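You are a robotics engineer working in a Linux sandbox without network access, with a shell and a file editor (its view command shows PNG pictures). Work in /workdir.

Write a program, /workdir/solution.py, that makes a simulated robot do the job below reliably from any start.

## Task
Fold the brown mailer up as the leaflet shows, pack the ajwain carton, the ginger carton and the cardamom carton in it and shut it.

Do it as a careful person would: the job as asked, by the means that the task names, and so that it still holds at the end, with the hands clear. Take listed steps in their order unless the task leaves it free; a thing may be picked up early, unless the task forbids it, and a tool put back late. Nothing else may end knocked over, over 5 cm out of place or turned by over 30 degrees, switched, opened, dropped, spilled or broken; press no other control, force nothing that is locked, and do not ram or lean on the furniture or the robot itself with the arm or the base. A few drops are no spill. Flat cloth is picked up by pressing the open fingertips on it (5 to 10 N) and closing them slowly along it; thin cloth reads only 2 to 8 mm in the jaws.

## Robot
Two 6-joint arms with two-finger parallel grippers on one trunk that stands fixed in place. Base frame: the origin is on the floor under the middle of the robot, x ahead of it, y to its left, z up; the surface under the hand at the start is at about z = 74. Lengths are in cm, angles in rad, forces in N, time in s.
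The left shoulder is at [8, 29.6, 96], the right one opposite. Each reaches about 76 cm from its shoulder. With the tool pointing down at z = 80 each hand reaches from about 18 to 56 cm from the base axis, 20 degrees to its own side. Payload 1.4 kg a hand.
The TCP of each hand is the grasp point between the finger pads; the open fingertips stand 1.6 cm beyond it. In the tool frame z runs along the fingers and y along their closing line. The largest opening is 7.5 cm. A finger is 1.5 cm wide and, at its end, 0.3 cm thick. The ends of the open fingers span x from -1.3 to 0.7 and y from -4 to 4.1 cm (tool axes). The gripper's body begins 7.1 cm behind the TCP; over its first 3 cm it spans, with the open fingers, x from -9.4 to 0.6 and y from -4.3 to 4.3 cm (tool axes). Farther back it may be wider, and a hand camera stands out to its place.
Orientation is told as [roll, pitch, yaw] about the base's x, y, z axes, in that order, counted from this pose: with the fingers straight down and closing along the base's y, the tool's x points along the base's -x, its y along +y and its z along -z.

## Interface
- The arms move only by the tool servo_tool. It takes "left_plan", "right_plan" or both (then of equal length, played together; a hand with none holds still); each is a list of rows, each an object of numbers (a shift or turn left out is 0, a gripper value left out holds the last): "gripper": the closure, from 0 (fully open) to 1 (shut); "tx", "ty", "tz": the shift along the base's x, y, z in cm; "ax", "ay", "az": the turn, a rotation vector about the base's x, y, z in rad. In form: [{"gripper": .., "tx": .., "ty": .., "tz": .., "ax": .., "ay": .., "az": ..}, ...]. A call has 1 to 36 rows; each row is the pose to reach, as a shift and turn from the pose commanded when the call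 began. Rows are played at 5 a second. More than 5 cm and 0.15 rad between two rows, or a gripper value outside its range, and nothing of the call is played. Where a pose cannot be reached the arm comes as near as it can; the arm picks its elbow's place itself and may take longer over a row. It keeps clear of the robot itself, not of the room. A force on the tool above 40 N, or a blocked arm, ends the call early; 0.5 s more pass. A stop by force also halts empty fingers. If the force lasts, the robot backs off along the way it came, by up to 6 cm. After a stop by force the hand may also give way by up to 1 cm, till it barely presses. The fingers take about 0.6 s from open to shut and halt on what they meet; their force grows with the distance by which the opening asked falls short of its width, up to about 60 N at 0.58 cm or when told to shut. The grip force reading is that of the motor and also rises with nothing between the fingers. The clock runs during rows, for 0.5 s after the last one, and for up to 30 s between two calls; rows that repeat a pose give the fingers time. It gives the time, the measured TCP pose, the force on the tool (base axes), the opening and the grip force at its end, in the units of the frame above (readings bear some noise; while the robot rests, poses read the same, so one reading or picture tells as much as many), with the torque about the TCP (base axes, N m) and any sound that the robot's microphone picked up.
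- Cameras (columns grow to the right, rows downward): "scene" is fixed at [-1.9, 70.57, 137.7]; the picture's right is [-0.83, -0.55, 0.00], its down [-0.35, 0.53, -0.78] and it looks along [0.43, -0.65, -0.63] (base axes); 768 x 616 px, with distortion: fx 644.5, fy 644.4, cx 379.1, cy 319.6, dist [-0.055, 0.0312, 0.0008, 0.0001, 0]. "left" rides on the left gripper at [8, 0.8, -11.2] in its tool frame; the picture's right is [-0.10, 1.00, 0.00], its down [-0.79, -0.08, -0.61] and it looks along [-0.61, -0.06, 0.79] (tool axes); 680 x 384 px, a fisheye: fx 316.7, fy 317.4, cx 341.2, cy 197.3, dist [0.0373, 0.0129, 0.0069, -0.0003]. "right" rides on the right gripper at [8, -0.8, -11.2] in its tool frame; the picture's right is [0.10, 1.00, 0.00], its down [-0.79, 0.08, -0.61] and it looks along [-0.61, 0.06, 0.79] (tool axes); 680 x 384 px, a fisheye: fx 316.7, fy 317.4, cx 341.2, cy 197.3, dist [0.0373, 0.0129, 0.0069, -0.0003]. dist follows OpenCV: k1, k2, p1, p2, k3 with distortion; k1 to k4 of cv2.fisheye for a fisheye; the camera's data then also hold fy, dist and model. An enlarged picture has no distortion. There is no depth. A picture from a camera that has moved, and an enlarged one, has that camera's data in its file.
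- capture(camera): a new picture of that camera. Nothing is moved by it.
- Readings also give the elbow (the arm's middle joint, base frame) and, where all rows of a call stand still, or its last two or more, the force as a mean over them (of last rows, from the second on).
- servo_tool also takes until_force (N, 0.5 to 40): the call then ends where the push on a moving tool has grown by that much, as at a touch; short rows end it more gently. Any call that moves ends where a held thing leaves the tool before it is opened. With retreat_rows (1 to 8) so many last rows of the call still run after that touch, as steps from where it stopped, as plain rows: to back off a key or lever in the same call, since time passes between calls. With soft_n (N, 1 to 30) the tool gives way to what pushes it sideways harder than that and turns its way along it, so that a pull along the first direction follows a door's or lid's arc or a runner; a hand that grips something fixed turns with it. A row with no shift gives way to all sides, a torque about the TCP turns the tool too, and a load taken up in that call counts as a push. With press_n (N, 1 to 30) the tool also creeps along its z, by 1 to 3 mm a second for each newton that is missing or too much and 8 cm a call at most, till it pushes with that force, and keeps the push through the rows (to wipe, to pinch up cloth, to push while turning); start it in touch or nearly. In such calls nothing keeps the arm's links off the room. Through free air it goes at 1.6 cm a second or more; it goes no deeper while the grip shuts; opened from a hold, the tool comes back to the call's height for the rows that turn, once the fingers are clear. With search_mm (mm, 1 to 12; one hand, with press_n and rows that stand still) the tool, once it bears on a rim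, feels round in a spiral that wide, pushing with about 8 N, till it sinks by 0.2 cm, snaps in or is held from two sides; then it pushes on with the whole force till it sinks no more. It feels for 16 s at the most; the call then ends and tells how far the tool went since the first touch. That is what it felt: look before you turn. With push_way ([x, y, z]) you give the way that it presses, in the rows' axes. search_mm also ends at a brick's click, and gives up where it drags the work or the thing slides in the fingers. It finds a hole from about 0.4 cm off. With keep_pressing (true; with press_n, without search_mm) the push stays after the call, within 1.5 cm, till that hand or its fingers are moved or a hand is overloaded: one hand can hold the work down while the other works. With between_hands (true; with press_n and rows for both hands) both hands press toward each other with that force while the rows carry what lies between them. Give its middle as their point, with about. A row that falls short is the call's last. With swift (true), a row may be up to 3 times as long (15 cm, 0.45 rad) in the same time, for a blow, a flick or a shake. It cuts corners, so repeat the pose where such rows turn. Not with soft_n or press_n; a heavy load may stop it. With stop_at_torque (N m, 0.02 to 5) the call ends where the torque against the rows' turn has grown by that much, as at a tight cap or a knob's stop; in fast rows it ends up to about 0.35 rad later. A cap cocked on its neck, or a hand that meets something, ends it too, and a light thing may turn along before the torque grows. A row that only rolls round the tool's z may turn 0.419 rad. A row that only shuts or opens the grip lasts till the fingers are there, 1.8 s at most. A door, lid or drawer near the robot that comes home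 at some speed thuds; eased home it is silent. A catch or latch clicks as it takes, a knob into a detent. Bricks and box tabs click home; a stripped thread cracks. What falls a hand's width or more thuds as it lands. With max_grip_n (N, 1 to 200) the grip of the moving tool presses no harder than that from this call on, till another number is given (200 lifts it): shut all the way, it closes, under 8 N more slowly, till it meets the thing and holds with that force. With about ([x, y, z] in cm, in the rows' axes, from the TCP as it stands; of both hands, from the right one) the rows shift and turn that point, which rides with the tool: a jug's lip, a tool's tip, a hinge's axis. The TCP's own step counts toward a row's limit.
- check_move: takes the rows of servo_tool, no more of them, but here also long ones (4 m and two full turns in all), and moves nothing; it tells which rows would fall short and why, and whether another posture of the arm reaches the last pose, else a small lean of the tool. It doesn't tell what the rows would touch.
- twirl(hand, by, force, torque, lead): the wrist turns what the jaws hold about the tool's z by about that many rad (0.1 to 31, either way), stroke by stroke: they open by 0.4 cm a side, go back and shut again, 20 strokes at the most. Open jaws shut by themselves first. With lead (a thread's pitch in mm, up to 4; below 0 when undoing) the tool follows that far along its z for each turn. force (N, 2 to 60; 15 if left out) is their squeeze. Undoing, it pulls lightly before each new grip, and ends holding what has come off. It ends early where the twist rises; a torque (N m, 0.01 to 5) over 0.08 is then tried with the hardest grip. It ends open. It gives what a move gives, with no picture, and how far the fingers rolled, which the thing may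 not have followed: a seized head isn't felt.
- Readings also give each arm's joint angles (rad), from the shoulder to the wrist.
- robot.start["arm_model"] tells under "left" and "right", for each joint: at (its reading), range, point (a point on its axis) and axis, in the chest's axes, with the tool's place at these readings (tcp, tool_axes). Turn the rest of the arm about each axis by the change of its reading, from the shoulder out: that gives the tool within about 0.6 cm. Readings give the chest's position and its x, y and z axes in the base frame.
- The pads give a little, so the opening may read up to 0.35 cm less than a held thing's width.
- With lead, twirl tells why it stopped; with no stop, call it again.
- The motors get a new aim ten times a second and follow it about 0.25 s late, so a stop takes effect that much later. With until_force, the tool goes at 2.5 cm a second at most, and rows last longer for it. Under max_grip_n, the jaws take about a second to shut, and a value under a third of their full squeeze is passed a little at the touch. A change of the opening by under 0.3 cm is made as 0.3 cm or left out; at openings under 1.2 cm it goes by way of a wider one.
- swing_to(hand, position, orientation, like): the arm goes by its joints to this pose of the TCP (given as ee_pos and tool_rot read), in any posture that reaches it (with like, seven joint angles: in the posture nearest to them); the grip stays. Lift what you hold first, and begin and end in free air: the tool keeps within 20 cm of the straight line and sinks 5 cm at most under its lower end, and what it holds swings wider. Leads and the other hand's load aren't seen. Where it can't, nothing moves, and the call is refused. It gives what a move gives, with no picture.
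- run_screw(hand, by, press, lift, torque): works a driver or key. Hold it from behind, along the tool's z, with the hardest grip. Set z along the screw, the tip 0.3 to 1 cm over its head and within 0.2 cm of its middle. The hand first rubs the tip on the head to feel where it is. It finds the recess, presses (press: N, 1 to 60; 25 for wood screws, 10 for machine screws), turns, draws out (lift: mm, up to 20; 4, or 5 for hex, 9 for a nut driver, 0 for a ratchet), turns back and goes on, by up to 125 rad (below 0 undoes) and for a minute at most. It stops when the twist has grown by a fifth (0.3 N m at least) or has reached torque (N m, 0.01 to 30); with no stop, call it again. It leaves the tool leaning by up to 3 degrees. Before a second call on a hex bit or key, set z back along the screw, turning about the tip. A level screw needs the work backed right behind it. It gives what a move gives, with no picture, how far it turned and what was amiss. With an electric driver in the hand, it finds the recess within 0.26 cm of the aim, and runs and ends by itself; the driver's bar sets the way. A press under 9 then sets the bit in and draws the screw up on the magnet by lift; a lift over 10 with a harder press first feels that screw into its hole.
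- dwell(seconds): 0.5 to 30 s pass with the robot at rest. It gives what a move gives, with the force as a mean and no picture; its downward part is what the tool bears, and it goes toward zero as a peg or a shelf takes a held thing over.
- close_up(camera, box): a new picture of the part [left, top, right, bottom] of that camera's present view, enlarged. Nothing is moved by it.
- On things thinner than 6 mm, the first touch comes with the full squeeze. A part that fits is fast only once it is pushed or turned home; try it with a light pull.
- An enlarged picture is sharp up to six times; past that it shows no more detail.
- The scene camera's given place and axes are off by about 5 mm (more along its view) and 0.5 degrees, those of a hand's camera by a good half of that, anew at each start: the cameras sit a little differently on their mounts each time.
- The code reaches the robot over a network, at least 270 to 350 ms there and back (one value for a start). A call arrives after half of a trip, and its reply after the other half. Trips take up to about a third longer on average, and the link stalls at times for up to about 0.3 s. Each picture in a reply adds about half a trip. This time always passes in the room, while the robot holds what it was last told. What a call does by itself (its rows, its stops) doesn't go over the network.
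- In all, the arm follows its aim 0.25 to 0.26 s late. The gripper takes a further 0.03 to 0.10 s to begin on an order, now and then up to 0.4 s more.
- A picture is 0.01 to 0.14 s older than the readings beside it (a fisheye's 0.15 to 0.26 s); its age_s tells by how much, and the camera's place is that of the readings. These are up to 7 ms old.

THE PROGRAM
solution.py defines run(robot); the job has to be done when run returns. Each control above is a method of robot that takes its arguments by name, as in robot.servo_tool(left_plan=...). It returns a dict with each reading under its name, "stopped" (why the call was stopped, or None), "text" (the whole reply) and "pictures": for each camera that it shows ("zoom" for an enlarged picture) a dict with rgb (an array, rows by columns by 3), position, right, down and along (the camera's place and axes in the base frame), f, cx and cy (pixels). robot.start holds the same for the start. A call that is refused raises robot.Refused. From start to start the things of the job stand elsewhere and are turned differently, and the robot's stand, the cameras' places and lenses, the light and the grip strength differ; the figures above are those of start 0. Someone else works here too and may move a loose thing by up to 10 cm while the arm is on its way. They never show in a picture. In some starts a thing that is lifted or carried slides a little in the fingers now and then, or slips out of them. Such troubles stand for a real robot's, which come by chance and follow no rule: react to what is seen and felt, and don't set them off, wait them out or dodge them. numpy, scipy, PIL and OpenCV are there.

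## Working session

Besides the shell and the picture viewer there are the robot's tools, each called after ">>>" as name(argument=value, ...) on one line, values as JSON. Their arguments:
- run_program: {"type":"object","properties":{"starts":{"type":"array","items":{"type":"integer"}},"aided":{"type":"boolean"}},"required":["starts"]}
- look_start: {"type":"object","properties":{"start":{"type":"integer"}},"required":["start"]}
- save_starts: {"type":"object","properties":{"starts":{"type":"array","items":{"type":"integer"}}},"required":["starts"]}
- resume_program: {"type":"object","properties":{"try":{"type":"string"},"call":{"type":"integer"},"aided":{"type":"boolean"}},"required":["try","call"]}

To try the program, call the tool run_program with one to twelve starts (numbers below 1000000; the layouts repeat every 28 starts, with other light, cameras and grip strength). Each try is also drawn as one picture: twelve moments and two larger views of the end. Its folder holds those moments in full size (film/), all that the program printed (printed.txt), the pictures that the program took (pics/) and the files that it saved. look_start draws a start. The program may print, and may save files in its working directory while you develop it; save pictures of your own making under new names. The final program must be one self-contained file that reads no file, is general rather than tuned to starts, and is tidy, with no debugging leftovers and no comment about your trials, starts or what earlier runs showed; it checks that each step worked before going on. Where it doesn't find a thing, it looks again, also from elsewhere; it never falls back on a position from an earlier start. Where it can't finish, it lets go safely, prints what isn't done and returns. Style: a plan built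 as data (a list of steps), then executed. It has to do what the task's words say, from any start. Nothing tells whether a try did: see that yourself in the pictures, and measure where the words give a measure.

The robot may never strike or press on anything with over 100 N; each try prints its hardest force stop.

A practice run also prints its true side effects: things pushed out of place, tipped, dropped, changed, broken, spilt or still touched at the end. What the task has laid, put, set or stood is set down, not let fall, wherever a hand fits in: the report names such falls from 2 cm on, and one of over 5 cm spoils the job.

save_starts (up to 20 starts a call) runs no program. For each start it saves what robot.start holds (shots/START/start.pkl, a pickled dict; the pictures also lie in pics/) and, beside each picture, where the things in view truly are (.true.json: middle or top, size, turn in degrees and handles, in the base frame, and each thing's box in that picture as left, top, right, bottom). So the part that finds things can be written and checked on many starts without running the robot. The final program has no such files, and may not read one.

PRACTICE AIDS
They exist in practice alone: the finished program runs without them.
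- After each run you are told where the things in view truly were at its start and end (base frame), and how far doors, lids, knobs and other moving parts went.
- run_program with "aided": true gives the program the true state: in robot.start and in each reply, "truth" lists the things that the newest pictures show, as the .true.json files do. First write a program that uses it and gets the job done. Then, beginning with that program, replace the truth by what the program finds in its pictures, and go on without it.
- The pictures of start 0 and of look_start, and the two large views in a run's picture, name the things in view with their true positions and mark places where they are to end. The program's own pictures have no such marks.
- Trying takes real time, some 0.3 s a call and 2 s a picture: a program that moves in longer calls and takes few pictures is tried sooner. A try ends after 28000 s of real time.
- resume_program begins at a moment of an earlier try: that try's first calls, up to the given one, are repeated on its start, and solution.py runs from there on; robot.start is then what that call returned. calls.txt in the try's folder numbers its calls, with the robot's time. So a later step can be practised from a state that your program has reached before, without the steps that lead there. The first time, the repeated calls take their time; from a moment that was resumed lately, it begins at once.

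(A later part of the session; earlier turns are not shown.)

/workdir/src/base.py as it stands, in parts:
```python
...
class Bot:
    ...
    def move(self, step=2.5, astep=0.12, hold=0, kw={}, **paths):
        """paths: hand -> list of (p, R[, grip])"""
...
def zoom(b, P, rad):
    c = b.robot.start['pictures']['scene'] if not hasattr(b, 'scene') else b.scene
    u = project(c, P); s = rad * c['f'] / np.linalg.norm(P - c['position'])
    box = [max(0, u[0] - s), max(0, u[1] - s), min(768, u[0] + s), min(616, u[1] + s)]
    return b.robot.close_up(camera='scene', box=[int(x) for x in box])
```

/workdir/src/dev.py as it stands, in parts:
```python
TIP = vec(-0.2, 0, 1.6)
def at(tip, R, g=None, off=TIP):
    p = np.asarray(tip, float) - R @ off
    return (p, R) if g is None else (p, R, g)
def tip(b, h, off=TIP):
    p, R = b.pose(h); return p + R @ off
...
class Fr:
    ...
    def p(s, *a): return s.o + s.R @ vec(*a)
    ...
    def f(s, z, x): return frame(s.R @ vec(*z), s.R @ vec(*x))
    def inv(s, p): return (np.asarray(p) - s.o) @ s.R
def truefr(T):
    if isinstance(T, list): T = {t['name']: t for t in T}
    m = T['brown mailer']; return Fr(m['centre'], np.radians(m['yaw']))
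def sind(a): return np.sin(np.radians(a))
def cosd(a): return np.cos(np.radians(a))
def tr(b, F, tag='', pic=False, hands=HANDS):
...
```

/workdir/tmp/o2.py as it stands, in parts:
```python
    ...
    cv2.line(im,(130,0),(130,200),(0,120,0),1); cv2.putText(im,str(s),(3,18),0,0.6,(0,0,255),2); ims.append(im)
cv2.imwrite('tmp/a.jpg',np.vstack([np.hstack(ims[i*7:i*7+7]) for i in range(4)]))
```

```bash
cd /workdir; cat >> src/dev.py <<'E'
import builtins
def print(*a):
    with open('log.txt', 'a') as f: builtins.print(*a, file=f)
E
sed -i 's#grep -v .^\$. \$d/printed.txt#cat $d/log.txt $d/printed.txt 2>/dev/null#' last.sh; cat last.sh
cat > exp/e3.py <<'E'
def run(robot):
    b=Bot(robot); F=truefr(robot.start['truth']); L=['left']; U=-2
    Rr=F.f((-0.4,0,-1),(1,0,0))
    Rl=F.f((0,sind(20),-cosd(20)),(-1,0,0))
    b.move(right=[at(F.p(5,6,18),Rr,0),at(F.p(U,6,4),Rr,0)],left=[at(F.p(-10,-12,18),Rl,1),at(F.p(U,-14.5,4),Rl,1)]); tr(b,F,'a')
    b.move(right=[at(F.p(U,6,-3),Rr,0)],left=[at(F.p(U,-14.5,-.8),Rl,1)],step=1,hold=1); tr(b,F,'down',True)
    z=F.inv(tip(b,'left'))[2]
    for v in (-13.5,-13,-12.5,-12,-11.5,-11):
        b.move(left=[at(F.p(U,v,z-0.2),Rl)],hold=1); tr(b,F,f'v{v}',hands=L)
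    zoom(b,F.p(U,-13,1),4)
    def arc(r,a,r2=None): return at(F.p(U,-5.65-(r2 or r)*cosd(a),z+r*sind(a)),Rl)
    for a in (5,10,15,20,30,40,50):
        b.move(left=[arc(6.5,a,5.35)],hold=1); tr(b,F,f'a{a}',a in(10,30,50),hands=L)
    b.move(left=[at(F.p(U,-14.5,4),Rl)],hold=1); tr(b,F,'off',True)
    robot.dwell(seconds=5); tr(b,F,'off',True)
    for a in (60,90,120,140):
        b.move(left=[arc(5,A) for A in np.arange(20,a+1,10)],hold=1); tr(b,F,f'a{a}',True,hands=L)
        b.move(left=[arc(5,A,8) for A in np.arange(a,10,-10)],hold=1); tr(b,F,f'rel',True,hands=L)
    b.last=robot.dwell(seconds=20); tr(b,F,'off',True)
E
cat src/base.py src/dev.py exp/e3.py > solution.py
```

```text
#!/bin/bash
# prints of the last N runs
cd /workdir; for d in $(ls -d runs/* | sort -V | tail -${1:-1}); do echo "== $d"; cat $d/log.txt $d/printed.txt 2>/dev/null | tail -${2:-200}| cut -c1-${3:-260}; cp $d/film.png tmp/film.png; done; date
```

>>> run_program(starts=[23], aided=true)

```text
start 23: the program ran to its end; ended at 66 s after 42 calls; force stops 0; side effects: mailer is still touched; picture: runs/008_start23/film.png
truly, at the start (base frame, cm): brown mailer middle [43.7, -6.1, 74.1], turned -81.0 degrees; ajwain carton middle [53.4, 18.2, 74.8], turned 136.0 degrees; brown mailer inside top [44.1, -6.0, 74.3], turned -81.0 degrees; ginger carton middle [44.7, 37.7, 74.8], turned 56.0 degrees; cardamom carton middle [42.5, -41.9, 74.8], turned -119.0 degrees; brown mailer left front ear middle [32.7, 4.3, 74.1], turned to -0.0 degrees (shut 90.0, open 0.0); brown mailer left inner wall middle [40.3, 15.1, 74.1], turned to 0.0 degrees (shut 90.0, open 0.0); brown mailer left wall top middle [40.9, 11.2, 74.1], turned to 0.0 degrees (shut 90.0, open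 0.0); brown mailer left outer wall middle [41.6, 7.3, 74.1], turned to -0.0 degrees (shut 90.0, open 0.0); brown mailer front wall middle [34.6, -7.6, 74.1], turned to 0.0 degrees (shut 90.0, open 0.0); brown mailer right front ear middle [36.6, -19.4, 74.1], turned to -0.0 degrees (shut 90.0, open 0.0); brown mailer right outer wall middle [45.9, -19.4, 74.1], turned to -0.0 degrees (shut 90.0, open 0.0); brown mailer left back ear middle [50.8, 7.3, 74.1], turned to 0.0 degrees (shut 90.0, open 0.0); brown mailer right wall top middle [46.6, -23.3, 74.1], turned to 0.0 degrees (shut 90.0, open 0.0); brown mailer right inner wall middle [47.2, -27.2, 74.1], turned to 0.0 degrees (shut 90.0, open 0.0); brown mailer back wall middle [52.9, -4.6, 74.1], turned to -0.0 degrees (shut 90.0, open 0.0)
truly, at the end (base frame, cm): brown mailer middle [44.1, -5.9, 74.1], turned -81.0 degrees; ajwain carton middle [53.4, 18.2, 74.8], turned 136.0 degrees; brown mailer inside top [44.5, -5.8, 74.3], turned -81.0 degrees; ginger carton middle [44.7, 37.7, 74.8], turned 56.0 degrees; cardamom carton middle [42.5, -41.9, 74.8], turned -119.0 degrees; brown mailer back wall middle [53.3, -4.4, 74.1], turned to 0.0 degrees (shut 90.0, open 0.0); brown mailer front wall middle [34.9, -7.3, 74.1], turned to -0.0 degrees (shut 90.0, open 0.0); brown mailer left front ear middle [33.2, 4.6, 74.2], turned to 0.0 degrees (shut 90.0, open 0.0); brown mailer left back ear middle [51.3, 7.4, 74.2], turned to 0.0 degrees (shut 90.0, open 0.0); brown mailer lid middle [62.3, -3.0, 74.1], turned to -0.0 degrees (shut 90.0, open 0.0); brown mailer right back ear middle [55.0, -16.3, 74.2], turned to 0.0 degrees (shut 90.0, open 0.0); brown mailer left outer wall middle [42.0, 7.5, 74.1], turned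 to 0.0 degrees (shut 90.0, open 0.0); brown mailer right front ear middle [36.9, -19.1, 74.2], turned to 0.0 degrees (shut 90.0, open 0.0); brown mailer right outer wall middle [46.2, -19.2, 74.1], turned to 0.0 degrees (shut 90.0, open 0.0); brown mailer left lid wing middle [60.5, 8.2, 74.2], turned to 0.0 degrees (shut 90.0, open 0.0); brown mailer right lid wing middle [64.0, -14.3, 74.2], turned to 0.0 degrees (shut 90.0, open 0.0)
truly, parts that move: brown mailer left front ear turns from 90 (shut) to 0 (open) degrees: -0 at the start, -0 to -0 on the way, 0 at the end; brown mailer left inner wall turns from 90 (shut) to 0 (open) degrees: 0 at the start, 0 to 0 on the way, 0 at the end; brown mailer left wall top turns from 90 (shut) to 0 (open) degrees: 0 at the start, 0 to 0 on the way, 0 at the end; brown mailer left outer wall turns from 90 (shut) to 0 (open) degrees: -0 at the start, -0 to -0 on the way, 0 at the end; brown mailer front wall turns from 90 (shut) to 0 (open) degrees: 0 at the start, 0 to 0 on the way, -0 at the end; brown mailer right front ear turns from 90 (shut) to 0 (open) degrees: -0 at the start, -0 to -0 on the way, 0 at the end; brown mailer right outer wall turns from 90 (shut) to 0 (open) degrees: -0 at the start, -0 to -0 on the way, 0 at the end; brown mailer left back ear turns from 90 (shut) to 0 (open) degrees: 0 at the start, 0 to 0 on the way, 0 at the end
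```

```bash
cd /workdir; ./last.sh
```

```text
== runs/008_start23
a |l -2.3,-14.5,4.3 e-0.3,-0.0,0.3 F-3,0,-0 |r -2.1,6.3,4.9 e-0.0,0.3,0.9 F1,0,2
down |l -1.6,-14.5,0.2 e0.4,0.0,1.0 F-0,-0,4 |r -2.2,6.4,0.7 e-0.2,0.4,3.7 F2,-4,11
v-13.5 |l -1.8,-13.9,0.2 e0.1,-0.3,0.2 F-6,-2,2
v-13 |l -1.9,-13.4,0.2 e0.1,-0.4,0.2 F-3,-1,1
v-12.5 |l -1.9,-13.3,0.2 e0.1,-0.8,0.2 F-3,-3,2
v-12 |l -1.9,-13.3,0.2 e0.1,-1.2,0.2 F-4,-4,1
v-11.5 |l -1.9,-13.2,0.2 e0.1,-1.7,0.2 F-5,-5,2
v-11 |l -1.9,-13.2,0.2 e0.1,-2.1,0.2 F-4,-6,4
a5 M[-0.2  0.3 -0. ] y0 t0 |l -2.0,-12.9,0.2 e-0.0,-1.8,-0.5 F-2,-4,0
a10 M[-0.1  0.4 -0. ] y0 t0 |l -2.4,-12.8,0.3 e-0.3,-1.8,-1.0 F0,-3,0
a15 M[-0.1  0.4 -0. ] y0 t0 |l -2.8,-11.4,1.0 e-0.8,-0.6,-0.9 F1,-1,-1
STOP None [('left hand out of reach, approached as far as the arm can', 'row 1 (row 1: the arm would meet the other arm; short by 0.4 cm and 0.0 rad)')]
a20 M[-0.1  0.4 -0. ] y0 t0 |l -2.7,-11.3,1.1 e0.0,0.0,0.0 F1,-1,-3
STOP None [('left hand out of reach, approached as far as the arm can', 'row 1 (row 1: the arm would meet the other arm; short by 1.4 cm and 0.017 rad)')]
a30 M[-0.1  0.4 -0. ] y0 t0 |l -2.7,-11.3,1.1 e0.0,0.0,0.0 F1,-0,-2
STOP None [('left hand out of reach, approached as far as the arm can', 'row 1 (row 1: the arm would meet the other arm; short by 1.8 cm and 0.017 rad)')]
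a40 M[-0.1  0.4 -0. ] y0 t0 |l -2.7,-11.3,1.1 e0.0,0.0,0.0 F1,-0,-2
STOP None [('left hand out of reach, approached as far as the arm can', 'row 1 (row 1: the arm would meet the other arm; short by 2.3 cm and 0.017 rad)')]
a50 M[-0.1  0.4 -0. ] y0 t0 |l -2.7,-11.3,1.1 e0.0,0.0,0.0 F2,-1,-2
STOP None [('left hand out of reach, approached as far as the arm can', 'row 1 (row 1: the arm would meet the other arm; short by 2.2 cm and 0.017 rad)')]
off M[-0.1  0.4 -0. ] y0 t0 |l -2.7,-11.3,1.1 e0.0,0.0,0.0 F1,0,-1 |r -2.3,6.8,0.7 e-0.3,0.8,3.7 F1,-2,12
off M[-0.1  0.4 -0. ] y0 t0 |l -2.7,-11.3,1.1 e0.0,0.0,0.0 F1,0,-1 |r -2.3,6.8,0.7 e-0.3,0.8,3.7 F1,-2,12
STOP None [('left hand out of reach, approached as far as the arm can', 'row 1 (row 1: the arm would meet the other arm; short by 1.5 cm and 0.035 rad)')]
a60 M[-0.1  0.4 -0. ] y0 t0 |l -2.6,-11.3,1.2 e0.0,0.0,0.0 F1,-0,-2
STOP None [('left hand out of reach, approached as far as the arm can', 'row 1 (row 1: the arm would meet the other arm; short by 1.8 cm and 0.017 rad)')]
rel M[-0.1  0.4 -0. ] y0 t0 |l -2.6,-11.2,1.2 e0.0,0.0,0.0 F0,-1,-2
STOP None [('left hand out of reach, approached as far as the arm can', 'row 1 (row 1: the arm would meet the other arm; short by 1.2 cm and 0.035 rad)')]
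a90 M[-0.1  0.4 -0. ] y0 t0 |l -2.6,-11.2,1.2 e0.0,0.0,0.0 F1,-0,-1
STOP None [('left hand out of reach, approached as far as the arm can', 'row 1 (row 1: the arm would meet the other arm; short by 2.2 cm and 0.017 rad)')]
rel M[-0.1  0.4 -0. ] y0 t0 |l -2.6,-11.2,1.2 e0.0,0.0,0.0 F1,0,-2
STOP None [('left hand out of reach, approached as far as the arm can', 'row 1 (row 1: the arm would meet the other arm; short by 1.2 cm and 0.035 rad)')]
a120 M[-0.1  0.4 -0. ] y0 t0 |l -2.6,-11.2,1.2 e0.0,0.0,0.0 F1,-1,-1
STOP None [('left hand out of reach, approached as far as the arm can', 'row 1 (row 1: the arm would meet the other arm; short by 2.1 cm and 0.0 rad)')]
rel M[-0.1  0.4 -0. ] y0 t0 |l -2.5,-11.2,1.3 e0.0,0.0,0.0 F1,0,-2
STOP None [('left hand out of reach, approached as far as the arm can', 'row 1 (row 1: the arm would meet the other arm; short by 1.1 cm and 0.035 rad)')]
a140 M[-0.1  0.4 -0. ] y0 t0 |l -2.5,-11.2,1.3 e0.0,0.0,0.0 F1,-0,-2
STOP None [('left hand out of reach, approached as far as the arm can', 'row 1 (row 1: the arm would meet the other arm; short by 2.3 cm and 0.0 rad)')]
rel M[-0.1  0.4 -0. ] y0 t0 |l -2.5,-11.2,1.3 e0.0,0.0,0.0 F-0,-0,-2
off M[-0.1  0.4 -0. ] y0 t0 |l -2.4,-11.1,1.4 e0.1,0.1,0.1 F1,1,-1 |r -2.3,6.8,0.7 e-0.3,0.8,3.7 F4,-1,11
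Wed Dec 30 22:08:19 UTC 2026
```

```bash
cd /workdir; cat > exp/e4.py <<'E'
def run(robot):
    b=Bot(robot); F=truefr(robot.start['truth']); L=['left']
    Rr=F.f((-0.3,0,-1),(0.5,-1,0))
    b.move(right=[at(F.p(5,0,18),Rr,0),at(F.p(2,0,4),Rr,0)],left=[at(F.p(-26,0,18),F.f((0,0,-1),(0,-1,0)),0)]); tr(b,F,'a')
    b.move(right=[at(F.p(2,0,-3),Rr,0)],step=1,hold=1); T=tr(b,F,'down',True)
    for g,t in [(0,10),(0,30),(0,50),(1,15),(1,35),(1,55)]:
        F=truefr(T); print('VARIANT',g,t)
        R=F.f((sind(t),0,-cosd(t)),(0,-1,0)); off=TIP+(0,3.75*(1-g),0)
        A=lambda u,w:at(F.p(u,0,w),R,g,off)
        b.move(left=[A(-26.5,4),A(-26.5,2),A(-26.5,-0.8)],hold=1); z=F.inv(tip(b,'left',off))[2]
        b.move(left=[A(-26.5,z-.3),A(-23.3,z-.3)],step=.5,hold=1); tr(b,F,f'push {np.round(F.inv(tip(b,"left",off)),2)} z{z:.2f}',hands=L)
        zoom(b,F.p(-25,0,0.5),2.5)
        for w in (0.8,1.5,2.5):
            b.move(left=[A(-23.3+w*w/25,z+w)],step=.4); tr(b,F,f'w{w} {np.round(F.inv(tip(b,"left",off)),2)}',hands=L)
        b.move(left=[A(-27,z+2.5),A(-27,7)]); T=tr(b,F,'off',hands=L)
        R=F.f((0,0,-1),(0,-1,0))
        b.move(left=[at(F.p(-23,0,9),R,1),at(F.p(-23,0,-0.5),R,1),at(F.p(-23,0,4),R,1)]); T=tr(b,F,'flat',hands=L)
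E
cat src/base.py src/dev.py exp/e4.py > solution.py
```

```text
(no output)
```

>>> run_program(starts=[10], aided=true)

```text
start 10: the program ran to its end; ended at 95 s after 51 calls; force stops 0; side effects: mailer is still touched; picture: runs/009_start10/film.png
truly, at the start (base frame, cm): brown mailer middle [39.7, -3.9, 74.1], turned -90.0 degrees; ajwain carton middle [54.0, 22.6, 74.8], turned 70.0 degrees; brown mailer inside top [40.1, -3.9, 74.3], turned -90.0 degrees; ginger carton middle [53.2, 43.0, 74.8], turned -74.0 degrees; cardamom carton middle [31.2, -36.4, 74.8], turned -90.0 degrees; brown mailer right front ear middle [30.6, -15.9, 74.1], turned to -0.0 degrees (shut 90.0, open 0.0); brown mailer front wall middle [30.4, -3.9, 74.1], turned to -0.0 degrees (shut 90.0, open 0.0); brown mailer right outer wall middle [39.8, -17.4, 74.1], turned to -0.0 degrees (shut 90.0, open 0.0); brown mailer right wall top middle [39.8, -21.4, 74.1], turned to 0.0 degrees (shut 90.0, open 0.0); brown mailer left front ear middle [30.4, 8.1, 74.1], turned to -0.0 degrees (shut 90.0, open 0.0); brown mailer right inner wall middle [39.8, -25.3, 74.1], turned to 0.0 degrees (shut 90.0, open 0.0); brown mailer left inner wall middle [39.6, 17.5, 74.1], turned to 0.0 degrees (shut 90.0, open 0.0); brown mailer left wall top middle [39.6, 13.6, 74.1], turned to 0.0 degrees (shut 90.0, open 0.0); brown mailer right back ear middle [48.9, -15.8, 74.1], turned to 0.0 degrees (shut 90.0, open 0.0); brown mailer back wall middle [49.0, -3.8, 74.1], turned to -0.0 degrees (shut 90.0, open 0.0); brown mailer left outer wall middle [39.6, 9.6, 74.1], turned to -0.0 degrees (shut 90.0, open 0.0)
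truly, at the end (base frame, cm): brown mailer middle [39.7, -3.8, 74.1], turned -90.0 degrees; ajwain carton middle [54.0, 22.6, 74.8], turned 70.0 degrees; brown mailer inside top [40.1, -3.8, 74.3], turned -90.0 degrees; ginger carton middle [53.2, 43.0, 74.8], turned -74.0 degrees; cardamom carton middle [31.2, -36.4, 74.8], turned -90.0 degrees; brown mailer left inner wall middle [39.5, 17.6, 74.3], turned to 1.0 degrees (shut 90.0, open 0.0); brown mailer left wall top middle [39.6, 13.6, 74.2], turned to 0.8 degrees (shut 90.0, open 0.0); brown mailer back wall middle [49.0, -3.8, 74.1], turned to 0.0 degrees (shut 90.0, open 0.0); brown mailer front wall middle [30.4, -3.9, 74.2], turned to 0.0 degrees (shut 90.0, open 0.0); brown mailer left outer wall middle [39.6, 9.7, 74.1], turned to -0.0 degrees (shut 90.0, open 0.0); brown mailer right outer wall middle [39.8, -17.3, 74.2], turned to 0.0 degrees (shut 90.0, open 0.0); brown mailer right back ear middle [49.0, -15.8, 74.2], turned to 0.0 degrees (shut 90.0, open 0.0); brown mailer right front ear middle [30.7, -15.9, 74.2], turned to 0.0 degrees (shut 90.0, open 0.0); brown mailer left front ear middle [30.5, 8.1, 74.2], turned to 0.0 degrees (shut 90.0, open 0.0); brown mailer right wall top middle [39.9, -21.3, 74.2], turned to -0.0 degrees (shut 90.0, open 0.0); brown mailer left back ear middle [48.8, 8.2, 74.2], turned to 0.0 degrees (shut 90.0, open 0.0)
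truly, parts that move: brown mailer right front ear turns from 90 (shut) to 0 (open) degrees: -0 at the start, -0 to -0 on the way, 0 at the end; brown mailer front wall turns from 90 (shut) to 0 (open) degrees: -0 at the start, -0 to -0 on the way, 0 at the end; brown mailer right outer wall turns from 90 (shut) to 0 (open) degrees: -0 at the start, -0 to -0 on the way, 0 at the end; brown mailer right wall top turns from 90 (shut) to 0 (open) degrees: 0 at the start, 0 to 0 on the way, -0 at the end; brown mailer left front ear turns from 90 (shut) to 0 (open) degrees: -0 at the start, -0 to -0 on the way, 0 at the end; brown mailer right inner wall turns from 90 (shut) to 0 (open) degrees: 0 at the start, 0 to 0 on the way, -0 at the end; brown mailer left inner wall turns from 90 (shut) to 0 (open) degrees: 0 at the start, 0 to 2.8 on the way, 1 at the end; brown mailer left wall top turns from 90 (shut) to 0 (open) degrees: 0 at the start, 0 to 3.1 on the way, 0.8 at the end
```

```bash
cd /workdir; ./last.sh; cat > tmp/mz.py <<'E'
import cv2,glob,numpy as np,sys,os
# montage: run pattern cols width [indices]
runs=sorted(glob.glob('runs/*'),key=lambda s:int(s.split('/')[1].split('_')[0]))
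d=runs[int(sys.argv[1])] if sys.argv[1][0]=='-' else glob.glob(f'runs/{sys.argv[1]}_*')[0]
f=sorted(sum([glob.glob(f'{d}/pics/*{p}*.png') for p in sys.argv[2].split(',')],[]),key=lambda s:int(os.path.basename(s).split('_')[0])); n=int(sys.argv[3]); w=int(sys.argv[4])
if len(sys.argv)>5: f=eval('f['+sys.argv[5]+']') if ':' in sys.argv[5] else [f[int(i)] for i in sys.argv[5].split(',')]
ims=[]; h=max(int(w*cv2.imread(x).shape[0]/cv2.imread(x).shape[1]) for x in f)
for x in f:
    im=cv2.imread(x); im=cv2.resize(im,(w,int(w*im.shape[0]/im.shape[1])),interpolation=cv2.INTER_AREA); im=(255*(im/255.)**0.75).astype('u1')
    im=np.vstack([im,np.zeros((h-im.shape[0],w,3),'u1')]); cv2.putText(im,os.path.basename(x)[:-4],(3,15),0,0.5,(0,255,255),1); ims.append(im)
while len(ims)%n: ims.append(ims[0]*0)
cv2.imwrite('tmp/a.jpg',np.vstack([np.hstack(ims[i:i+n]) for i in range(0,len(ims),n)]))
E
python3 tmp/mz.py -1 zoom 3 400
```

```text
== runs/009_start10
a |l -26.1,-0.3,18.1 e-0.1,-0.3,0.1 F-1,-4,-0 |r 2.0,0.4,4.5 e-0.0,0.4,0.5 F0,0,2
down |l -26.1,-0.3,18.1 e-0.1,-0.3,0.1 F-0,-4,-1 |r 1.9,0.5,1.2 e-0.1,0.5,4.2 F5,-7,22
VARIANT 0 10
push [-24.19   0.04  -0.06] z-0.12 |l -20.5,0.0,0.5 e-0.8,0.0,0.3 F-3,-3,2
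w0.8 [-24.2    0.03   0.15] |l -20.5,0.0,0.7 e-0.9,0.0,-0.6 F-1,1,-1
w1.5 [-24.06  -0.2    0.7 ] |l -20.4,-0.2,1.3 e-0.8,-0.2,-0.8 F-1,-0,-3
w2.5 [-23.52  -0.35   1.71] |l -19.8,-0.4,2.3 e-0.4,-0.3,-0.7 F0,-0,-3
off |l -23.5,-0.3,7.1 e-0.1,-0.3,-0.5 F0,-0,-2
flat |l -23.1,-0.5,3.3 e-0.1,-0.5,-0.7 F0,1,-2
VARIANT 0 30
push [-24.49   0.44  -0.19] z-0.26 |l -21.2,0.4,1.6 e-1.1,0.4,0.3 F-4,-0,4
w0.8 [-24.51   0.39  -0.03] |l -21.2,0.4,1.8 e-1.1,0.4,-0.6 F-2,4,-2
w1.5 [-24.47   0.4    0.68] lo=2 lt=1 |l -21.2,0.4,2.4 e-1.1,0.4,-0.6 F-3,4,-2
w2.5 [-24.37   0.37   1.53] lo=4 lt=3 li=3 |l -21.1,0.3,3.3 e-1.2,0.3,-0.8 F-3,1,-1
off |l -23.7,-0.4,8.2 e0.0,-0.4,-0.6 F-0,-0,-2
flat |l -23.1,-0.6,3.5 e-0.1,-0.5,-0.5 F-0,-1,-2
VARIANT 0 50
push [-24.63   0.59  -0.41] z-0.29 |l -22.2,0.6,2.4 e-1.2,0.6,0.1 F-7,3,2
w0.8 [-24.64   0.35  -0.3 ] |l -22.1,0.4,2.5 e-1.2,0.3,-0.9 F-5,2,-2
w1.5 [-24.63   0.36   0.36] lo=2 lt=1 li=1 |l -22.1,0.4,3.1 e-1.3,0.3,-0.9 F-4,3,-3
w2.5 [-23.44   0.13   1.51] |l -21.0,0.1,4.3 e-0.3,0.1,-0.7 F-2,4,-3
off |l -24.6,-0.4,9.1 e-0.0,-0.4,-0.7 F-0,1,-2
flat |l -23.1,-0.4,3.3 e-0.1,-0.4,-0.6 F-1,0,-1
VARIANT 1 15
push [-24.63   0.2   -0.21] z-0.27 |l -24.6,0.2,-0.2 e-1.3,0.2,0.4 F-4,-1,3
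w0.8 [-24.64   0.15  -0.13] |l -24.6,0.2,-0.1 e-1.3,0.1,-0.6 F-4,1,-1
w1.5 [-24.64   0.13   0.46] lo=2 |l -24.6,0.1,0.5 e-1.4,0.1,-0.8 F-3,2,-2
w2.5 [-24.54   0.14   1.41] lo=4 lt=3 li=2 |l -24.5,0.1,1.4 e-1.4,0.1,-0.8 F-4,0,-3
off |l -27.1,-0.5,6.3 e-0.1,-0.5,-0.7 F1,-2,-2
flat |l -23.0,-0.4,3.4 e-0.0,-0.4,-0.6 F-1,0,-2
VARIANT 1 35
push [-24.68   0.54  -0.48] z-0.54 |l -24.7,0.5,-0.5 e-1.4,0.5,0.4 F-7,3,3
w0.8 [-24.69   0.52  -0.38] |l -24.7,0.5,-0.4 e-1.4,0.5,-0.6 F-5,4,-1
w1.5 [-2.468e+01  5.000e-01  2.000e-02] lo=1 |l -24.7,0.5,0.0 e-1.4,0.5,-0.9 F-4,4,-2
w2.5 [-24.57   0.49   1.05] lo=3 lt=3 li=3 |l -24.6,0.5,1.0 e-1.5,0.5,-0.9 F-4,4,-3
off |l -27.1,-0.3,6.2 e-0.1,-0.3,-0.8 F-0,1,-2
flat |l -23.2,-0.4,3.4 e-0.2,-0.4,-0.6 F0,2,-3
VARIANT 1 55
push [-24.61   0.49  -0.75] z-0.54 |l -24.6,0.5,-0.8 e-1.3,0.5,0.1 F-9,2,2
w0.8 [-24.64   0.24  -0.65] |l -24.6,0.2,-0.7 e-1.3,0.2,-0.9 F-6,3,-2
w1.5 [-23.56  -0.1    0.17] li=1 |l -23.6,-0.1,0.2 e-0.3,-0.1,-0.8 F-1,3,-3
w2.5 [-2.335e+01  1.000e-02  1.180e+00] li=1 |l -23.3,0.0,1.2 e-0.3,0.0,-0.8 F-2,2,-2
off li=1 |l -26.9,-0.1,6.6 e0.1,-0.1,-0.4 F1,-1,-1
flat li=1 |l -23.1,-0.5,3.5 e-0.1,-0.4,-0.5 F-0,-2,-1
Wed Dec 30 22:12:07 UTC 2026
```

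View /workdir/tmp/a.jpg

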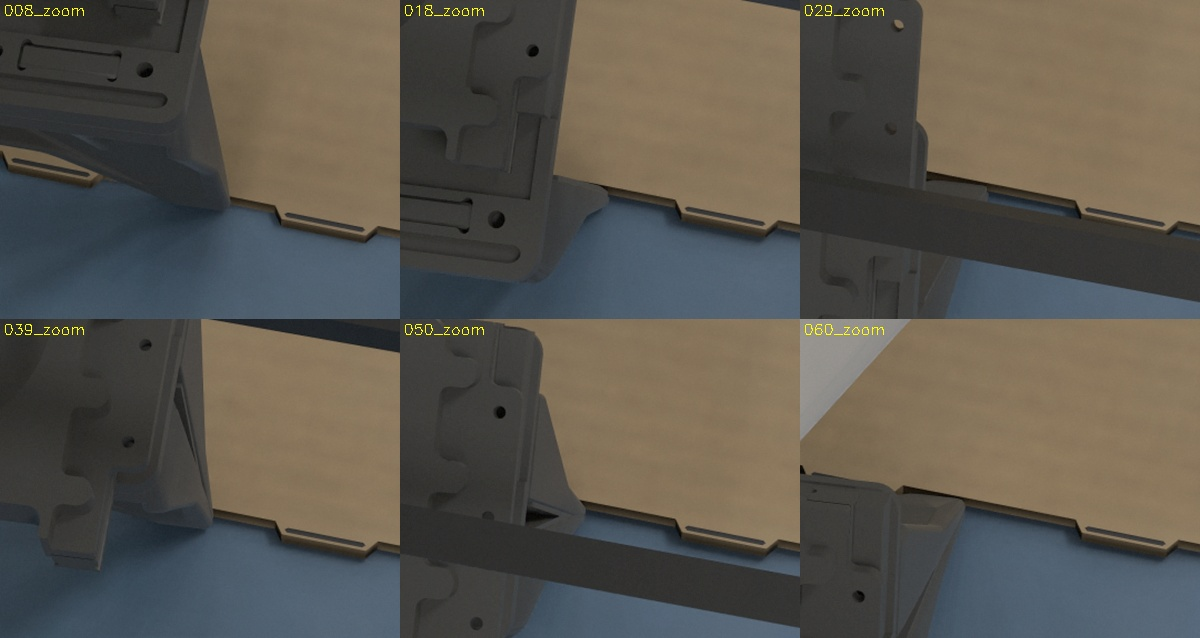

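```bash
cd /workdir; cat > exp/e5.py <<'E'
def run(robot):
    b=Bot(robot); F=truefr(robot.start['truth']); L=['left']
    Rr=F.f((-0.5,0,-1),(1,-0.3,0))
    b.move(right=[at(F.p(5,-6,18),Rr,0),at(F.p(3,-7,4),Rr,0)],left=[at(F.p(-18,-9,18),F.f((0,0,-1),(0,-1,0)),1)]); tr(b,F,'a')
    b.move(right=[at(F.p(3,-7,-3),Rr,0)],step=1,hold=1); T=tr(b,F,'down',True)
    t=25; R=F.f((sind(t),0,-cosd(t)),(0,-1,0)); V=-9
    A=lambda u,w:at(F.p(u,V,w),R,1)
    b.move(left=[A(-16.5,4),A(-16.5,2),A(-16.5,-0.8)],hold=1); z=F.inv(tip(b,'left'))[2]
    b.move(left=[A(-16.5,z-.3),A(-13.3,z-.3)],step=.5,hold=1); tr(b,F,f'push z{z:.2f}',hands=L)
    arc=lambda r,a,r2=None:A(-9.5-(r2 or r)*cosd(a),z+0.6+r*sind(a))
    for a in (5,15,25,35,45):
        b.move(left=[arc(4.7,a,3.8)],step=.4); tr(b,F,f'a{a}',hands=L)
    b.move(left=[A(-16,3)]); tr(b,F,'rel',True,hands=L)
    for a in (60,90,120,150):
        b.move(left=[A(-16,1)]+[arc(3.3,x) for x in np.arange(10,a+1,10)],hold=1); tr(b,F,f'a{a}',hands=L)
        b.move(left=[arc(3.3,x,6) for x in np.arange(a,10,-10)],hold=1); tr(b,F,f'rel',hands=L)
    b.last=robot.dwell(seconds=20); tr(b,F,'20s',True,hands=L)
    # front wall
    Rl=F.f((0.35,sind(25),-cosd(25)),(-1,-0.3,0)); U=-4
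    b.move(left=[A(-17,10),at(F.p(-14,-15,10),Rl,1)],right=[at(F.p(3,-7,5),Rr,0),at(F.p(0,3,5),Rr,0)])
    Rr=F.f((-0.7,0,-1),(1,0,0))
    b.move(right=[at(F.p(-3,5,4),Rr,0),at(F.p(-3,5,-3),Rr,0)],hold=1)
    A=lambda v,w:at(F.p(U,v,w),Rl,1)
    b.move(left=[A(-14.3,4),A(-14.3,2),A(-14.3,-0.8)],hold=1); z=F.inv(tip(b,'left'))[2]; tr(b,F,'down',True)
    b.move(left=[A(-14.3,z-.3),A(-11.2,z-.3)],step=.5,hold=1); tr(b,F,f'push z{z:.2f}',hands=L)
    arc=lambda r,a,r2=None:A(-5.65-(r2 or r)*cosd(a),z+0.6+r*sind(a))
    for a in (5,15,25,35,45):
        b.move(left=[arc(6.7,a,5.55)],step=.4); tr(b,F,f'a{a}',hands=L)
    b.move(left=[A(-14,3)]); tr(b,F,'rel',True,hands=L)
    for a in (60,90,120,140):
        b.move(left=[A(-14,1)]+[arc(5,x) for x in np.arange(10,a+1,10)],hold=1); tr(b,F,f'a{a}',hands=L)
        b.move(left=[arc(5,x,8) for x in np.arange(a,10,-10)],hold=1); tr(b,F,f'rel',hands=L)
    b.last=robot.dwell(seconds=20); tr(b,F,'20s',True,hands=L)
E
cat src/base.py src/dev.py exp/e5.py > solution.py
```

```text
(no output)
```

>>> run_program(starts=[17], aided=true)

```text
start 17: the program ran to its end; ended at 140 s after 44 calls; force stops 1, the hardest at 40 N; side effects: none; picture: runs/010_start17/film.png
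truly, at the start (base frame, cm): brown mailer middle [42.5, -2.1, 74.1], turned -95.0 degrees; ajwain carton middle [39.5, 36.0, 74.8], turned -95.0 degrees; brown mailer inside top [42.9, -2.1, 74.3], turned -95.0 degrees; ginger carton middle [57.6, 39.5, 74.8], turned 38.0 degrees; cardamom carton middle [51.5, -37.9, 74.8], turned -41.0 degrees; brown mailer left front ear middle [34.4, 10.7, 74.1], turned to -0.0 degrees (shut 90.0, open 0.0); brown mailer left wall top middle [44.0, 15.3, 74.1], turned to 0.0 degrees (shut 90.0, open 0.0); brown mailer left inner wall middle [44.4, 19.2, 74.1], turned to 0.0 degrees (shut 90.0, open 0.0); brown mailer left outer wall middle [43.7, 11.4, 74.1], turned to -0.0 degrees (shut 90.0, open 0.0); brown mailer front wall middle [33.3, -1.3, 74.1], turned to -0.0 degrees (shut 90.0, open 0.0); brown mailer left back ear middle [52.7, 9.1, 74.1], turned to 0.0 degrees (shut 90.0, open 0.0); brown mailer right inner wall middle [40.7, -23.4, 74.1], turned to 0.0 degrees (shut 90.0, open 0.0); brown mailer back wall middle [51.8, -2.9, 74.1], turned to -0.0 degrees (shut 90.0, open 0.0); brown mailer left lid wing middle [61.8, 7.7, 74.1], turned to 0.0 degrees (shut 90.0, open 0.0); brown mailer right wall top middle [41.0, -19.5, 74.1], turned to 0.0 degrees (shut 90.0, open 0.0); brown mailer right front ear middle [32.4, -13.3, 74.1], turned to -0.0 degrees (shut 90.0, open 0.0)
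truly, at the end (base frame, cm): brown mailer middle [42.9, -2.0, 74.2], turned -95.0 degrees; ajwain carton middle [39.5, 36.0, 74.8], turned -95.0 degrees; brown mailer inside top [43.3, -2.1, 74.3], turned -95.0 degrees; ginger carton middle [57.6, 39.5, 74.8], turned 38.0 degrees; cardamom carton middle [51.5, -37.9, 74.8], turned -41.0 degrees; brown mailer back wall middle [52.1, -2.8, 74.2], turned to 0.0 degrees (shut 90.0, open 0.0); brown mailer front wall middle [33.6, -1.3, 74.2], turned to -0.0 degrees (shut 90.0, open 0.0); brown mailer left front ear middle [34.8, 10.7, 74.2], turned to 0.8 degrees (shut 90.0, open 0.0); brown mailer left back ear middle [53.0, 9.1, 74.2], turned to 0.0 degrees (shut 90.0, open 0.0); brown mailer lid middle [61.2, -3.6, 74.2], turned to 0.0 degrees (shut 90.0, open 0.0); brown mailer left outer wall middle [44.0, 11.4, 74.2], turned to -0.0 degrees (shut 90.0, open 0.0); brown mailer right back ear middle [51.0, -14.8, 74.2], turned to 0.0 degrees (shut 90.0, open 0.0); brown mailer right outer wall middle [41.7, -15.5, 74.2], turned to -0.0 degrees (shut 90.0, open 0.0); brown mailer left lid wing middle [62.2, 7.8, 74.2], turned to 0.0 degrees (shut 90.0, open 0.0); brown mailer left wall top middle [44.3, 15.4, 74.2], turned to -0.0 degrees (shut 90.0, open 0.0); brown mailer right front ear middle [32.7, -13.2, 74.2], turned to 0.0 degrees (shut 90.0, open 0.0)
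truly, parts that move: brown mailer left front ear turns from 90 (shut) to 0 (open) degrees: -0 at the start, -0 to 0.8 on the way, 0.8 at the end; brown mailer left wall top turns from 90 (shut) to 0 (open) degrees: 0 at the start, 0 to 0 on the way, -0 at the end; brown mailer left inner wall turns from 90 (shut) to 0 (open) degrees: 0 at the start, 0 to 0 on the way, -0 at the end; brown mailer left outer wall turns from 90 (shut) to 0 (open) degrees: -0 at the start, -0 to -0 on the way, -0 at the end; brown mailer front wall turns from 90 (shut) to 0 (open) degrees: -0 at the start, -0 to -0 on the way, -0 at the end; brown mailer left back ear turns from 90 (shut) to 0 (open) degrees: 0 at the start, 0 to 0 on the way, 0 at the end; brown mailer right inner wall turns from 90 (shut) to 0 (open) degrees: 0 at the start, 0 to 0 on the way, -0 at the end; brown mailer back wall turns from 90 (shut) to 0 (open) degrees: -0 at the start, -0 to -0 on the way, 0 at the end
```

```bash
cd /workdir; ./last.sh
```

```text
== runs/010_start17
a |l -18.1,-8.9,18.3 e-0.1,0.1,0.3 F-1,-2,1 |r 3.0,-6.8,4.5 e0.0,0.2,0.5 F0,-0,2
down |l -18.1,-8.9,18.3 e-0.1,0.0,0.3 F-0,-1,1 |r 2.8,-6.6,1.2 e-0.2,0.3,4.2 F8,-9,30
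push z0.17 |l -14.5,-8.8,0.2 e-1.1,0.2,0.3 F-3,-0,5
a5 |l -14.5,-8.8,0.3 e-1.1,0.1,-0.9 F-1,3,-4
a15 |l -13.7,-9.2,1.3 e-0.5,-0.2,-0.7 F-1,-1,-3
a25 |l -13.4,-9.3,2.0 e-0.4,-0.3,-0.7 F-0,1,-1
a35 |l -13.0,-9.3,2.9 e-0.4,-0.2,-0.6 F-1,-0,-3
a45 |l -12.6,-9.2,3.4 e-0.4,-0.2,-0.7 F0,-1,-1
rel |l -15.8,-8.7,3.0 e0.3,0.3,-0.0 F1,1,1
a60 |l -11.4,-9.3,3.1 e-0.2,-0.3,-0.5 F-1,1,-2
rel |l -15.0,-8.7,2.3 e0.2,0.3,0.4 F1,-0,1
a90 |l -9.7,-9.4,3.5 e-0.2,-0.4,-0.6 F-1,-0,-2
rel |l -15.1,-8.8,2.3 e0.1,0.2,0.4 F1,0,1
a120 |l -7.9,-9.2,3.9 e-0.1,-0.2,0.3 F-1,-3,1
rel |l -15.1,-8.7,2.3 e0.0,0.3,0.4 F1,-2,2
a150 |l -6.8,-9.2,2.7 e-0.2,-0.2,0.3 F-1,-2,1
rel |l -15.0,-8.8,2.3 e0.1,0.2,0.4 F1,0,2
20s M[-0.1  0.2 -0. ] y0 t0 |l -15.1,-8.9,2.2 e0.1,0.1,0.3 F0,0,0
STOP stopped in row 6 (right hand): the force on the tool passed its limit at 40 N (the readings are from after the stop); the commanded pose is now the measured one []
down M[-0.1  0.2 -0. ] y0 t0 |l -3.8,-14.2,-0.6 e0.2,0.1,0.2 F-1,1,2 |r -3.2,5.4,1.5 e-0.0,-0.0,0.0 F-0,-0,0
push z-0.64 M[-0.1  0.2  0.1] y0 t0 |l -4.0,-13.3,-1.2 e-0.0,-2.0,-0.2 F-2,-8,6
a5 M[-0.1  0.2 -0. ] y0 t0 |l -4.2,-13.3,-0.9 e-0.2,-2.0,-1.4 F2,-2,-5
a15 M[-0.1  0.2 -0. ] y0 t0 |l -4.6,-13.2,0.0 e-0.6,-2.1,-1.6 F1,-3,-3
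a25 M[-0.1  0.3  0.1] y0 t0 |l -4.2,-11.3,2.0 e-0.2,-0.6,-0.8 F1,-0,-2
a35 M[-0.1  0.3  0.1] y0 t0 |l -4.2,-10.6,3.1 e-0.2,-0.4,-0.7 F0,-1,-3
a45 M[-0.1  0.3  0.1] y0 t0 |l -4.3,-9.9,3.9 e-0.3,-0.3,-0.7 F0,-1,-2
rel M[-0.1  0.3  0.1] y0 t0 |l -4.3,-14.0,2.5 e-0.3,0.0,-0.5 F2,2,-2
a60 M[-0.1  0.3  0.1] y0 t0 |l -4.3,-8.5,3.6 e-0.3,-0.3,-0.7 F0,-2,-3
rel M[-0.1  0.3  0.1] y0 t0 |l -3.9,-12.9,1.9 e0.1,0.3,0.2 F-0,1,1
a90 M[-0.1  0.3  0.1] y0 t0 |l -4.0,-5.8,5.3 e0.0,-0.1,0.3 F-1,-3,1
rel M[-0.1  0.3  0.1] y0 t0 |l -3.9,-13.0,1.9 e0.1,0.2,0.2 F-0,0,2
a120 M[-0.1  0.3  0.1] y0 t0 |l -4.1,-3.3,4.5 e-0.1,-0.2,0.2 F-1,-3,1
rel M[-0.1  0.3  0.1] y0 t0 |l -3.9,-12.8,1.9 e0.1,0.3,0.3 F-0,-0,2
a140 M[-0.1  0.4  0.1] y0 t0 |l -4.2,-2.3,3.3 e-0.2,-0.5,0.1 F-2,-3,0
rel M[-0.1  0.4  0.1] y0 t0 |l -4.0,-13.0,2.0 e-0.0,0.2,0.3 F-0,1,3
20s M[-0.1  0.4  0.1] y0 t0 |l -4.1,-13.1,1.9 e-0.1,0.1,0.2 F-2,-0,1
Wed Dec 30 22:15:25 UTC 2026
```

```bash
cd /workdir; cat > exp/e5.py <<'E'
def run(robot):
    b=Bot(robot); F=truefr(robot.start['truth']); L=['left']
    Rr=F.f((-0.5,0,-1),(1,0,0))
    b.move(right=[at(F.p(5,4,18),Rr,0),at(F.p(-2,4,4),Rr,0)],left=[at(F.p(-10,-14,18),F.f((0,0,-1),(-1,0,0)),1)]); tr(b,F,'a')
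    b.move(right=[at(F.p(-2,4,-2.5),Rr,0)],step=1,hold=1); T=tr(b,F,'down',True)
    U=-4
    for t,dv in [(25,2.5),(40,2.5),(12,2.5)]:
        F=truefr(T); print('VAR',t,dv)
        Rl=F.f((0,sind(t),-cosd(t)),(-1,0,0))
        A=lambda v,w:at(F.p(U,v,w),Rl,1)
        b.move(left=[A(-14.3,4),A(-14.3,2),A(-14.3,-0.8)],hold=1); z=F.inv(tip(b,'left'))[2]
        b.move(left=[A(-14.3,z-.2),A(-13.2+dv,z-.2)],step=.5,hold=1); tr(b,F,f'push z{z:.2f}',hands=L)
        for w in np.arange(0.3,4.6,0.3):
            b.move(left=[A(-13.2+dv+max(w-1,0)**2/14,z+w)],step=.4); T=tr(b,F,f'w{w:.1f}',hands=L)
            if tip(b,'left')[2]>74+z+1.2 and T['brown mailer front wall']['now']<1: break
        else: break
    arc=lambda r,a,r2=None:A(-5.65-(r2 or r)*cosd(a),z+0.6+r*sind(a))
    b.move(left=[A(-14,4)]); T=tr(b,F,'rel',True,hands=L)
    if T['brown mailer front wall']['now']<5: return
    for a in (60,90,120,140):
        b.move(left=[A(-14,.7)]+[arc(5,x) for x in np.arange(0,a+1,10)],hold=1); tr(b,F,f'a{a}',hands=L)
        b.move(left=[arc(5,x,8) for x in np.arange(a,10,-10)],hold=1); tr(b,F,f'rel',hands=L)
    b.last=robot.dwell(seconds=20); tr(b,F,'20s',True,hands=L)
E
cat src/base.py src/dev.py exp/e5.py > solution.py
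```

```text
(no output)
```

>>> run_program(starts=[5], aided=true)

```text
start 5: the program ran to its end; ended at 46 s after 29 calls; force stops 0; side effects: mailer is still touched; mailer back is still touched; picture: runs/011_start5/film.png
truly, at the start (base frame, cm): brown mailer middle [40.6, 1.7, 74.1], turned -111.0 degrees; ajwain carton middle [35.4, 27.9, 74.8], turned 58.0 degrees; brown mailer inside top [41.0, 1.6, 74.3], turned -111.0 degrees; ginger carton middle [48.4, 36.1, 74.8], turned 94.0 degrees; cardamom carton middle [43.6, -29.1, 74.8], turned -123.0 degrees; brown mailer left front ear middle [36.5, 16.2, 74.1], turned to -0.0 degrees (shut 90.0, open 0.0); brown mailer left wall top middle [47.0, 18.0, 74.1], turned to 0.0 degrees (shut 90.0, open 0.0); brown mailer left outer wall middle [45.5, 14.3, 74.1], turned to -0.0 degrees (shut 90.0, open 0.0); brown mailer left inner wall middle [48.4, 21.6, 74.1], turned to 0.0 degrees (shut 90.0, open 0.0); brown mailer front wall middle [32.0, 5.1, 74.1], turned to -0.0 degrees (shut 90.0, open 0.0); brown mailer left back ear middle [53.5, 9.6, 74.1], turned to 0.0 degrees (shut 90.0, open 0.0); brown mailer right inner wall middle [32.8, -18.2, 74.1], turned to 0.0 degrees (shut 90.0, open 0.0); brown mailer right front ear middle [27.7, -6.2, 74.1], turned to -0.0 degrees (shut 90.0, open 0.0); brown mailer back wall middle [49.3, -1.7, 74.1], turned to -0.0 degrees (shut 90.0, open 0.0); brown mailer right wall top middle [34.3, -14.6, 74.1], turned to 0.0 degrees (shut 90.0, open 0.0); brown mailer right outer wall middle [35.7, -10.9, 74.1], turned to -0.0 degrees (shut 90.0, open 0.0)
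truly, at the end (base frame, cm): brown mailer middle [41.2, 2.2, 74.1], turned -112.0 degrees; ajwain carton middle [35.4, 27.9, 74.8], turned 58.0 degrees; brown mailer inside top [41.6, 2.1, 74.3], turned -112.0 degrees; ginger carton middle [48.4, 36.1, 74.8], turned 94.0 degrees; cardamom carton middle [43.6, -29.1, 74.8], turned -123.0 degrees; brown mailer back wall middle [49.9, -1.3, 74.1], turned to -0.0 degrees (shut 90.0, open 0.0); brown mailer front wall middle [32.6, 5.7, 74.1], turned to 0.0 degrees (shut 90.0, open 0.0); brown mailer left front ear middle [37.2, 16.8, 74.2], turned to 0.0 degrees (shut 90.0, open 0.0); brown mailer left back ear middle [54.2, 9.9, 74.2], turned to 0.0 degrees (shut 90.0, open 0.0); brown mailer left outer wall middle [46.3, 14.7, 74.1], turned to 0.0 degrees (shut 90.0, open 0.0); brown mailer right back ear middle [45.2, -12.4, 74.2], turned to 0.0 degrees (shut 90.0, open 0.0); brown mailer lid middle [58.3, -4.7, 74.1], turned to 0.0 degrees (shut 90.0, open 0.0); brown mailer right outer wall middle [36.2, -10.3, 74.1], turned to 0.0 degrees (shut 90.0, open 0.0); brown mailer left wall top middle [47.8, 18.4, 74.1], turned to 0.0 degrees (shut 90.0, open 0.0); brown mailer left lid wing middle [62.6, 5.9, 74.2], turned to 0.0 degrees (shut 90.0, open 0.0); brown mailer right front ear middle [28.2, -5.5, 74.2], turned to 0.0 degrees (shut 90.0, open 0.0)
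truly, parts that move: brown mailer left front ear turns from 90 (shut) to 0 (open) degrees: -0 at the start, -0 to -0 on the way, 0 at the end; brown mailer left wall top turns from 90 (shut) to 0 (open) degrees: 0 at the start, 0 to 0 on the way, 0 at the end; brown mailer left outer wall turns from 90 (shut) to 0 (open) degrees: -0 at the start, -0 to -0 on the way, 0 at the end; brown mailer left inner wall turns from 90 (shut) to 0 (open) degrees: 0 at the start, 0 to 0 on the way, 0 at the end; brown mailer front wall turns from 90 (shut) to 0 (open) degrees: -0 at the start, -0 to -0 on the way, 0 at the end; brown mailer left back ear turns from 90 (shut) to 0 (open) degrees: 0 at the start, 0 to 0 on the way, 0 at the end; brown mailer right inner wall turns from 90 (shut) to 0 (open) degrees: 0 at the start, 0 to 0 on the way, 0 at the end; brown mailer right front ear turns from 90 (shut) to 0 (open) degrees: -0 at the start, -0 to -0 on the way, 0 at the end
```

```bash
cd /workdir; ./last.sh
```

```text
== runs/011_start5
a |l -10.1,-13.9,17.9 e-0.1,0.1,-0.1 F0,2,-0 |r -1.6,4.0,4.3 e0.4,-0.0,0.3 F6,-3,1
down M[-0.4  0.2 -0. ] y0 t0 |l -10.1,-13.9,17.9 e-0.1,0.1,-0.1 F-0,1,1 |r -2.6,4.5,0.7 e-0.6,0.5,3.2 F4,-1,12
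VAR 25 2.5
push z0.44 |l -4.2,-13.7,0.4 e-0.2,-2.9,0.2 F3,-16,20
w0.3 |l -4.2,-13.7,0.4 e-0.2,-2.9,-0.3 F4,-13,16
w0.6 |l -4.2,-13.7,0.5 e-0.1,-2.9,-0.5 F6,-12,11
w0.9 |l -4.1,-13.7,0.5 e-0.1,-2.9,-0.8 F1,-9,7
w1.2 M[-0.1  0.1 -0. ] y-1 t0 |l -3.9,-11.5,1.3 e0.1,-0.8,-0.3 F-0,-2,0
w1.5 M[-0.1  0.1 -0. ] y-1 t0 |l -3.9,-11.4,1.3 e0.1,-0.7,-0.6 F1,-2,-2
w1.8 M[-0.1  0.1 -0. ] y-1 t0 |l -3.8,-11.1,1.7 e0.1,-0.5,-0.5 F-1,-2,-0
VAR 40 2.5
STOP None [('left hand out of reach, approached as far as the arm can', "row 5 (row 5: the arm would meet the robot's body; short by 1.3 cm and 0.0 rad)")]
STOP None [('left hand out of reach, approached as far as the arm can', "row 1 (row 1: the arm would meet the robot's body; short by 0.3 cm and 0.0 rad)")]
push z2.08 |l -3.9,-14.2,1.9 e0.0,0.0,0.0 F1,0,3
w0.3 |l -4.1,-10.8,2.6 e-0.1,-0.2,0.2 F-0,-2,1
w0.6 |l -4.2,-11.0,2.4 e-0.2,-0.4,-0.3 F-0,0,-2
w0.9 |l -4.2,-11.1,2.6 e-0.2,-0.4,-0.4 F0,2,-5
w1.2 |l -4.2,-11.0,2.9 e-0.2,-0.3,-0.4 F-0,0,-2
w1.5 |l -4.3,-11.0,3.2 e-0.2,-0.3,-0.4 F-0,-2,-3
w1.8 |l -4.3,-11.0,3.5 e-0.3,-0.4,-0.4 F1,-0,-3
VAR 12 2.5
push z0.25 |l -4.2,-13.9,0.2 e-0.2,-3.0,0.1 F2,-9,10
w0.3 M[-0.2  0.1 -0. ] y0 t0 |l -4.3,-12.9,0.3 e-0.3,-2.1,-0.2 F-1,-6,3
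w0.6 M[-0.2  0.1 -0. ] y0 t0 |l -4.3,-12.9,0.3 e-0.3,-2.0,-0.5 F1,-4,2
w0.9 M[-0.2  0.1 -0. ] y0 t0 |l -4.3,-12.8,0.4 e-0.3,-2.0,-0.8 F-0,-4,1
w1.2 M[-0.2  0.1 -0. ] y0 t0 |l -4.3,-12.8,0.4 e-0.3,-2.0,-1.0 F1,-2,-1
w1.5 M[-0.2  0.1 -0. ] y0 t0 |l -4.1,-11.9,1.0 e-0.1,-1.1,-0.8 F2,1,-3
w1.8 M[-0.2  0.1 -0. ] y0 t0 |l -4.0,-11.3,1.5 e-0.0,-0.6,-0.6 F-0,1,-3
rel M[-0.2  0.1 -0. ] y0 t0 |l -4.0,-14.0,3.7 e-0.0,0.0,-0.3 F0,3,-2
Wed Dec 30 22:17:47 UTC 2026
```

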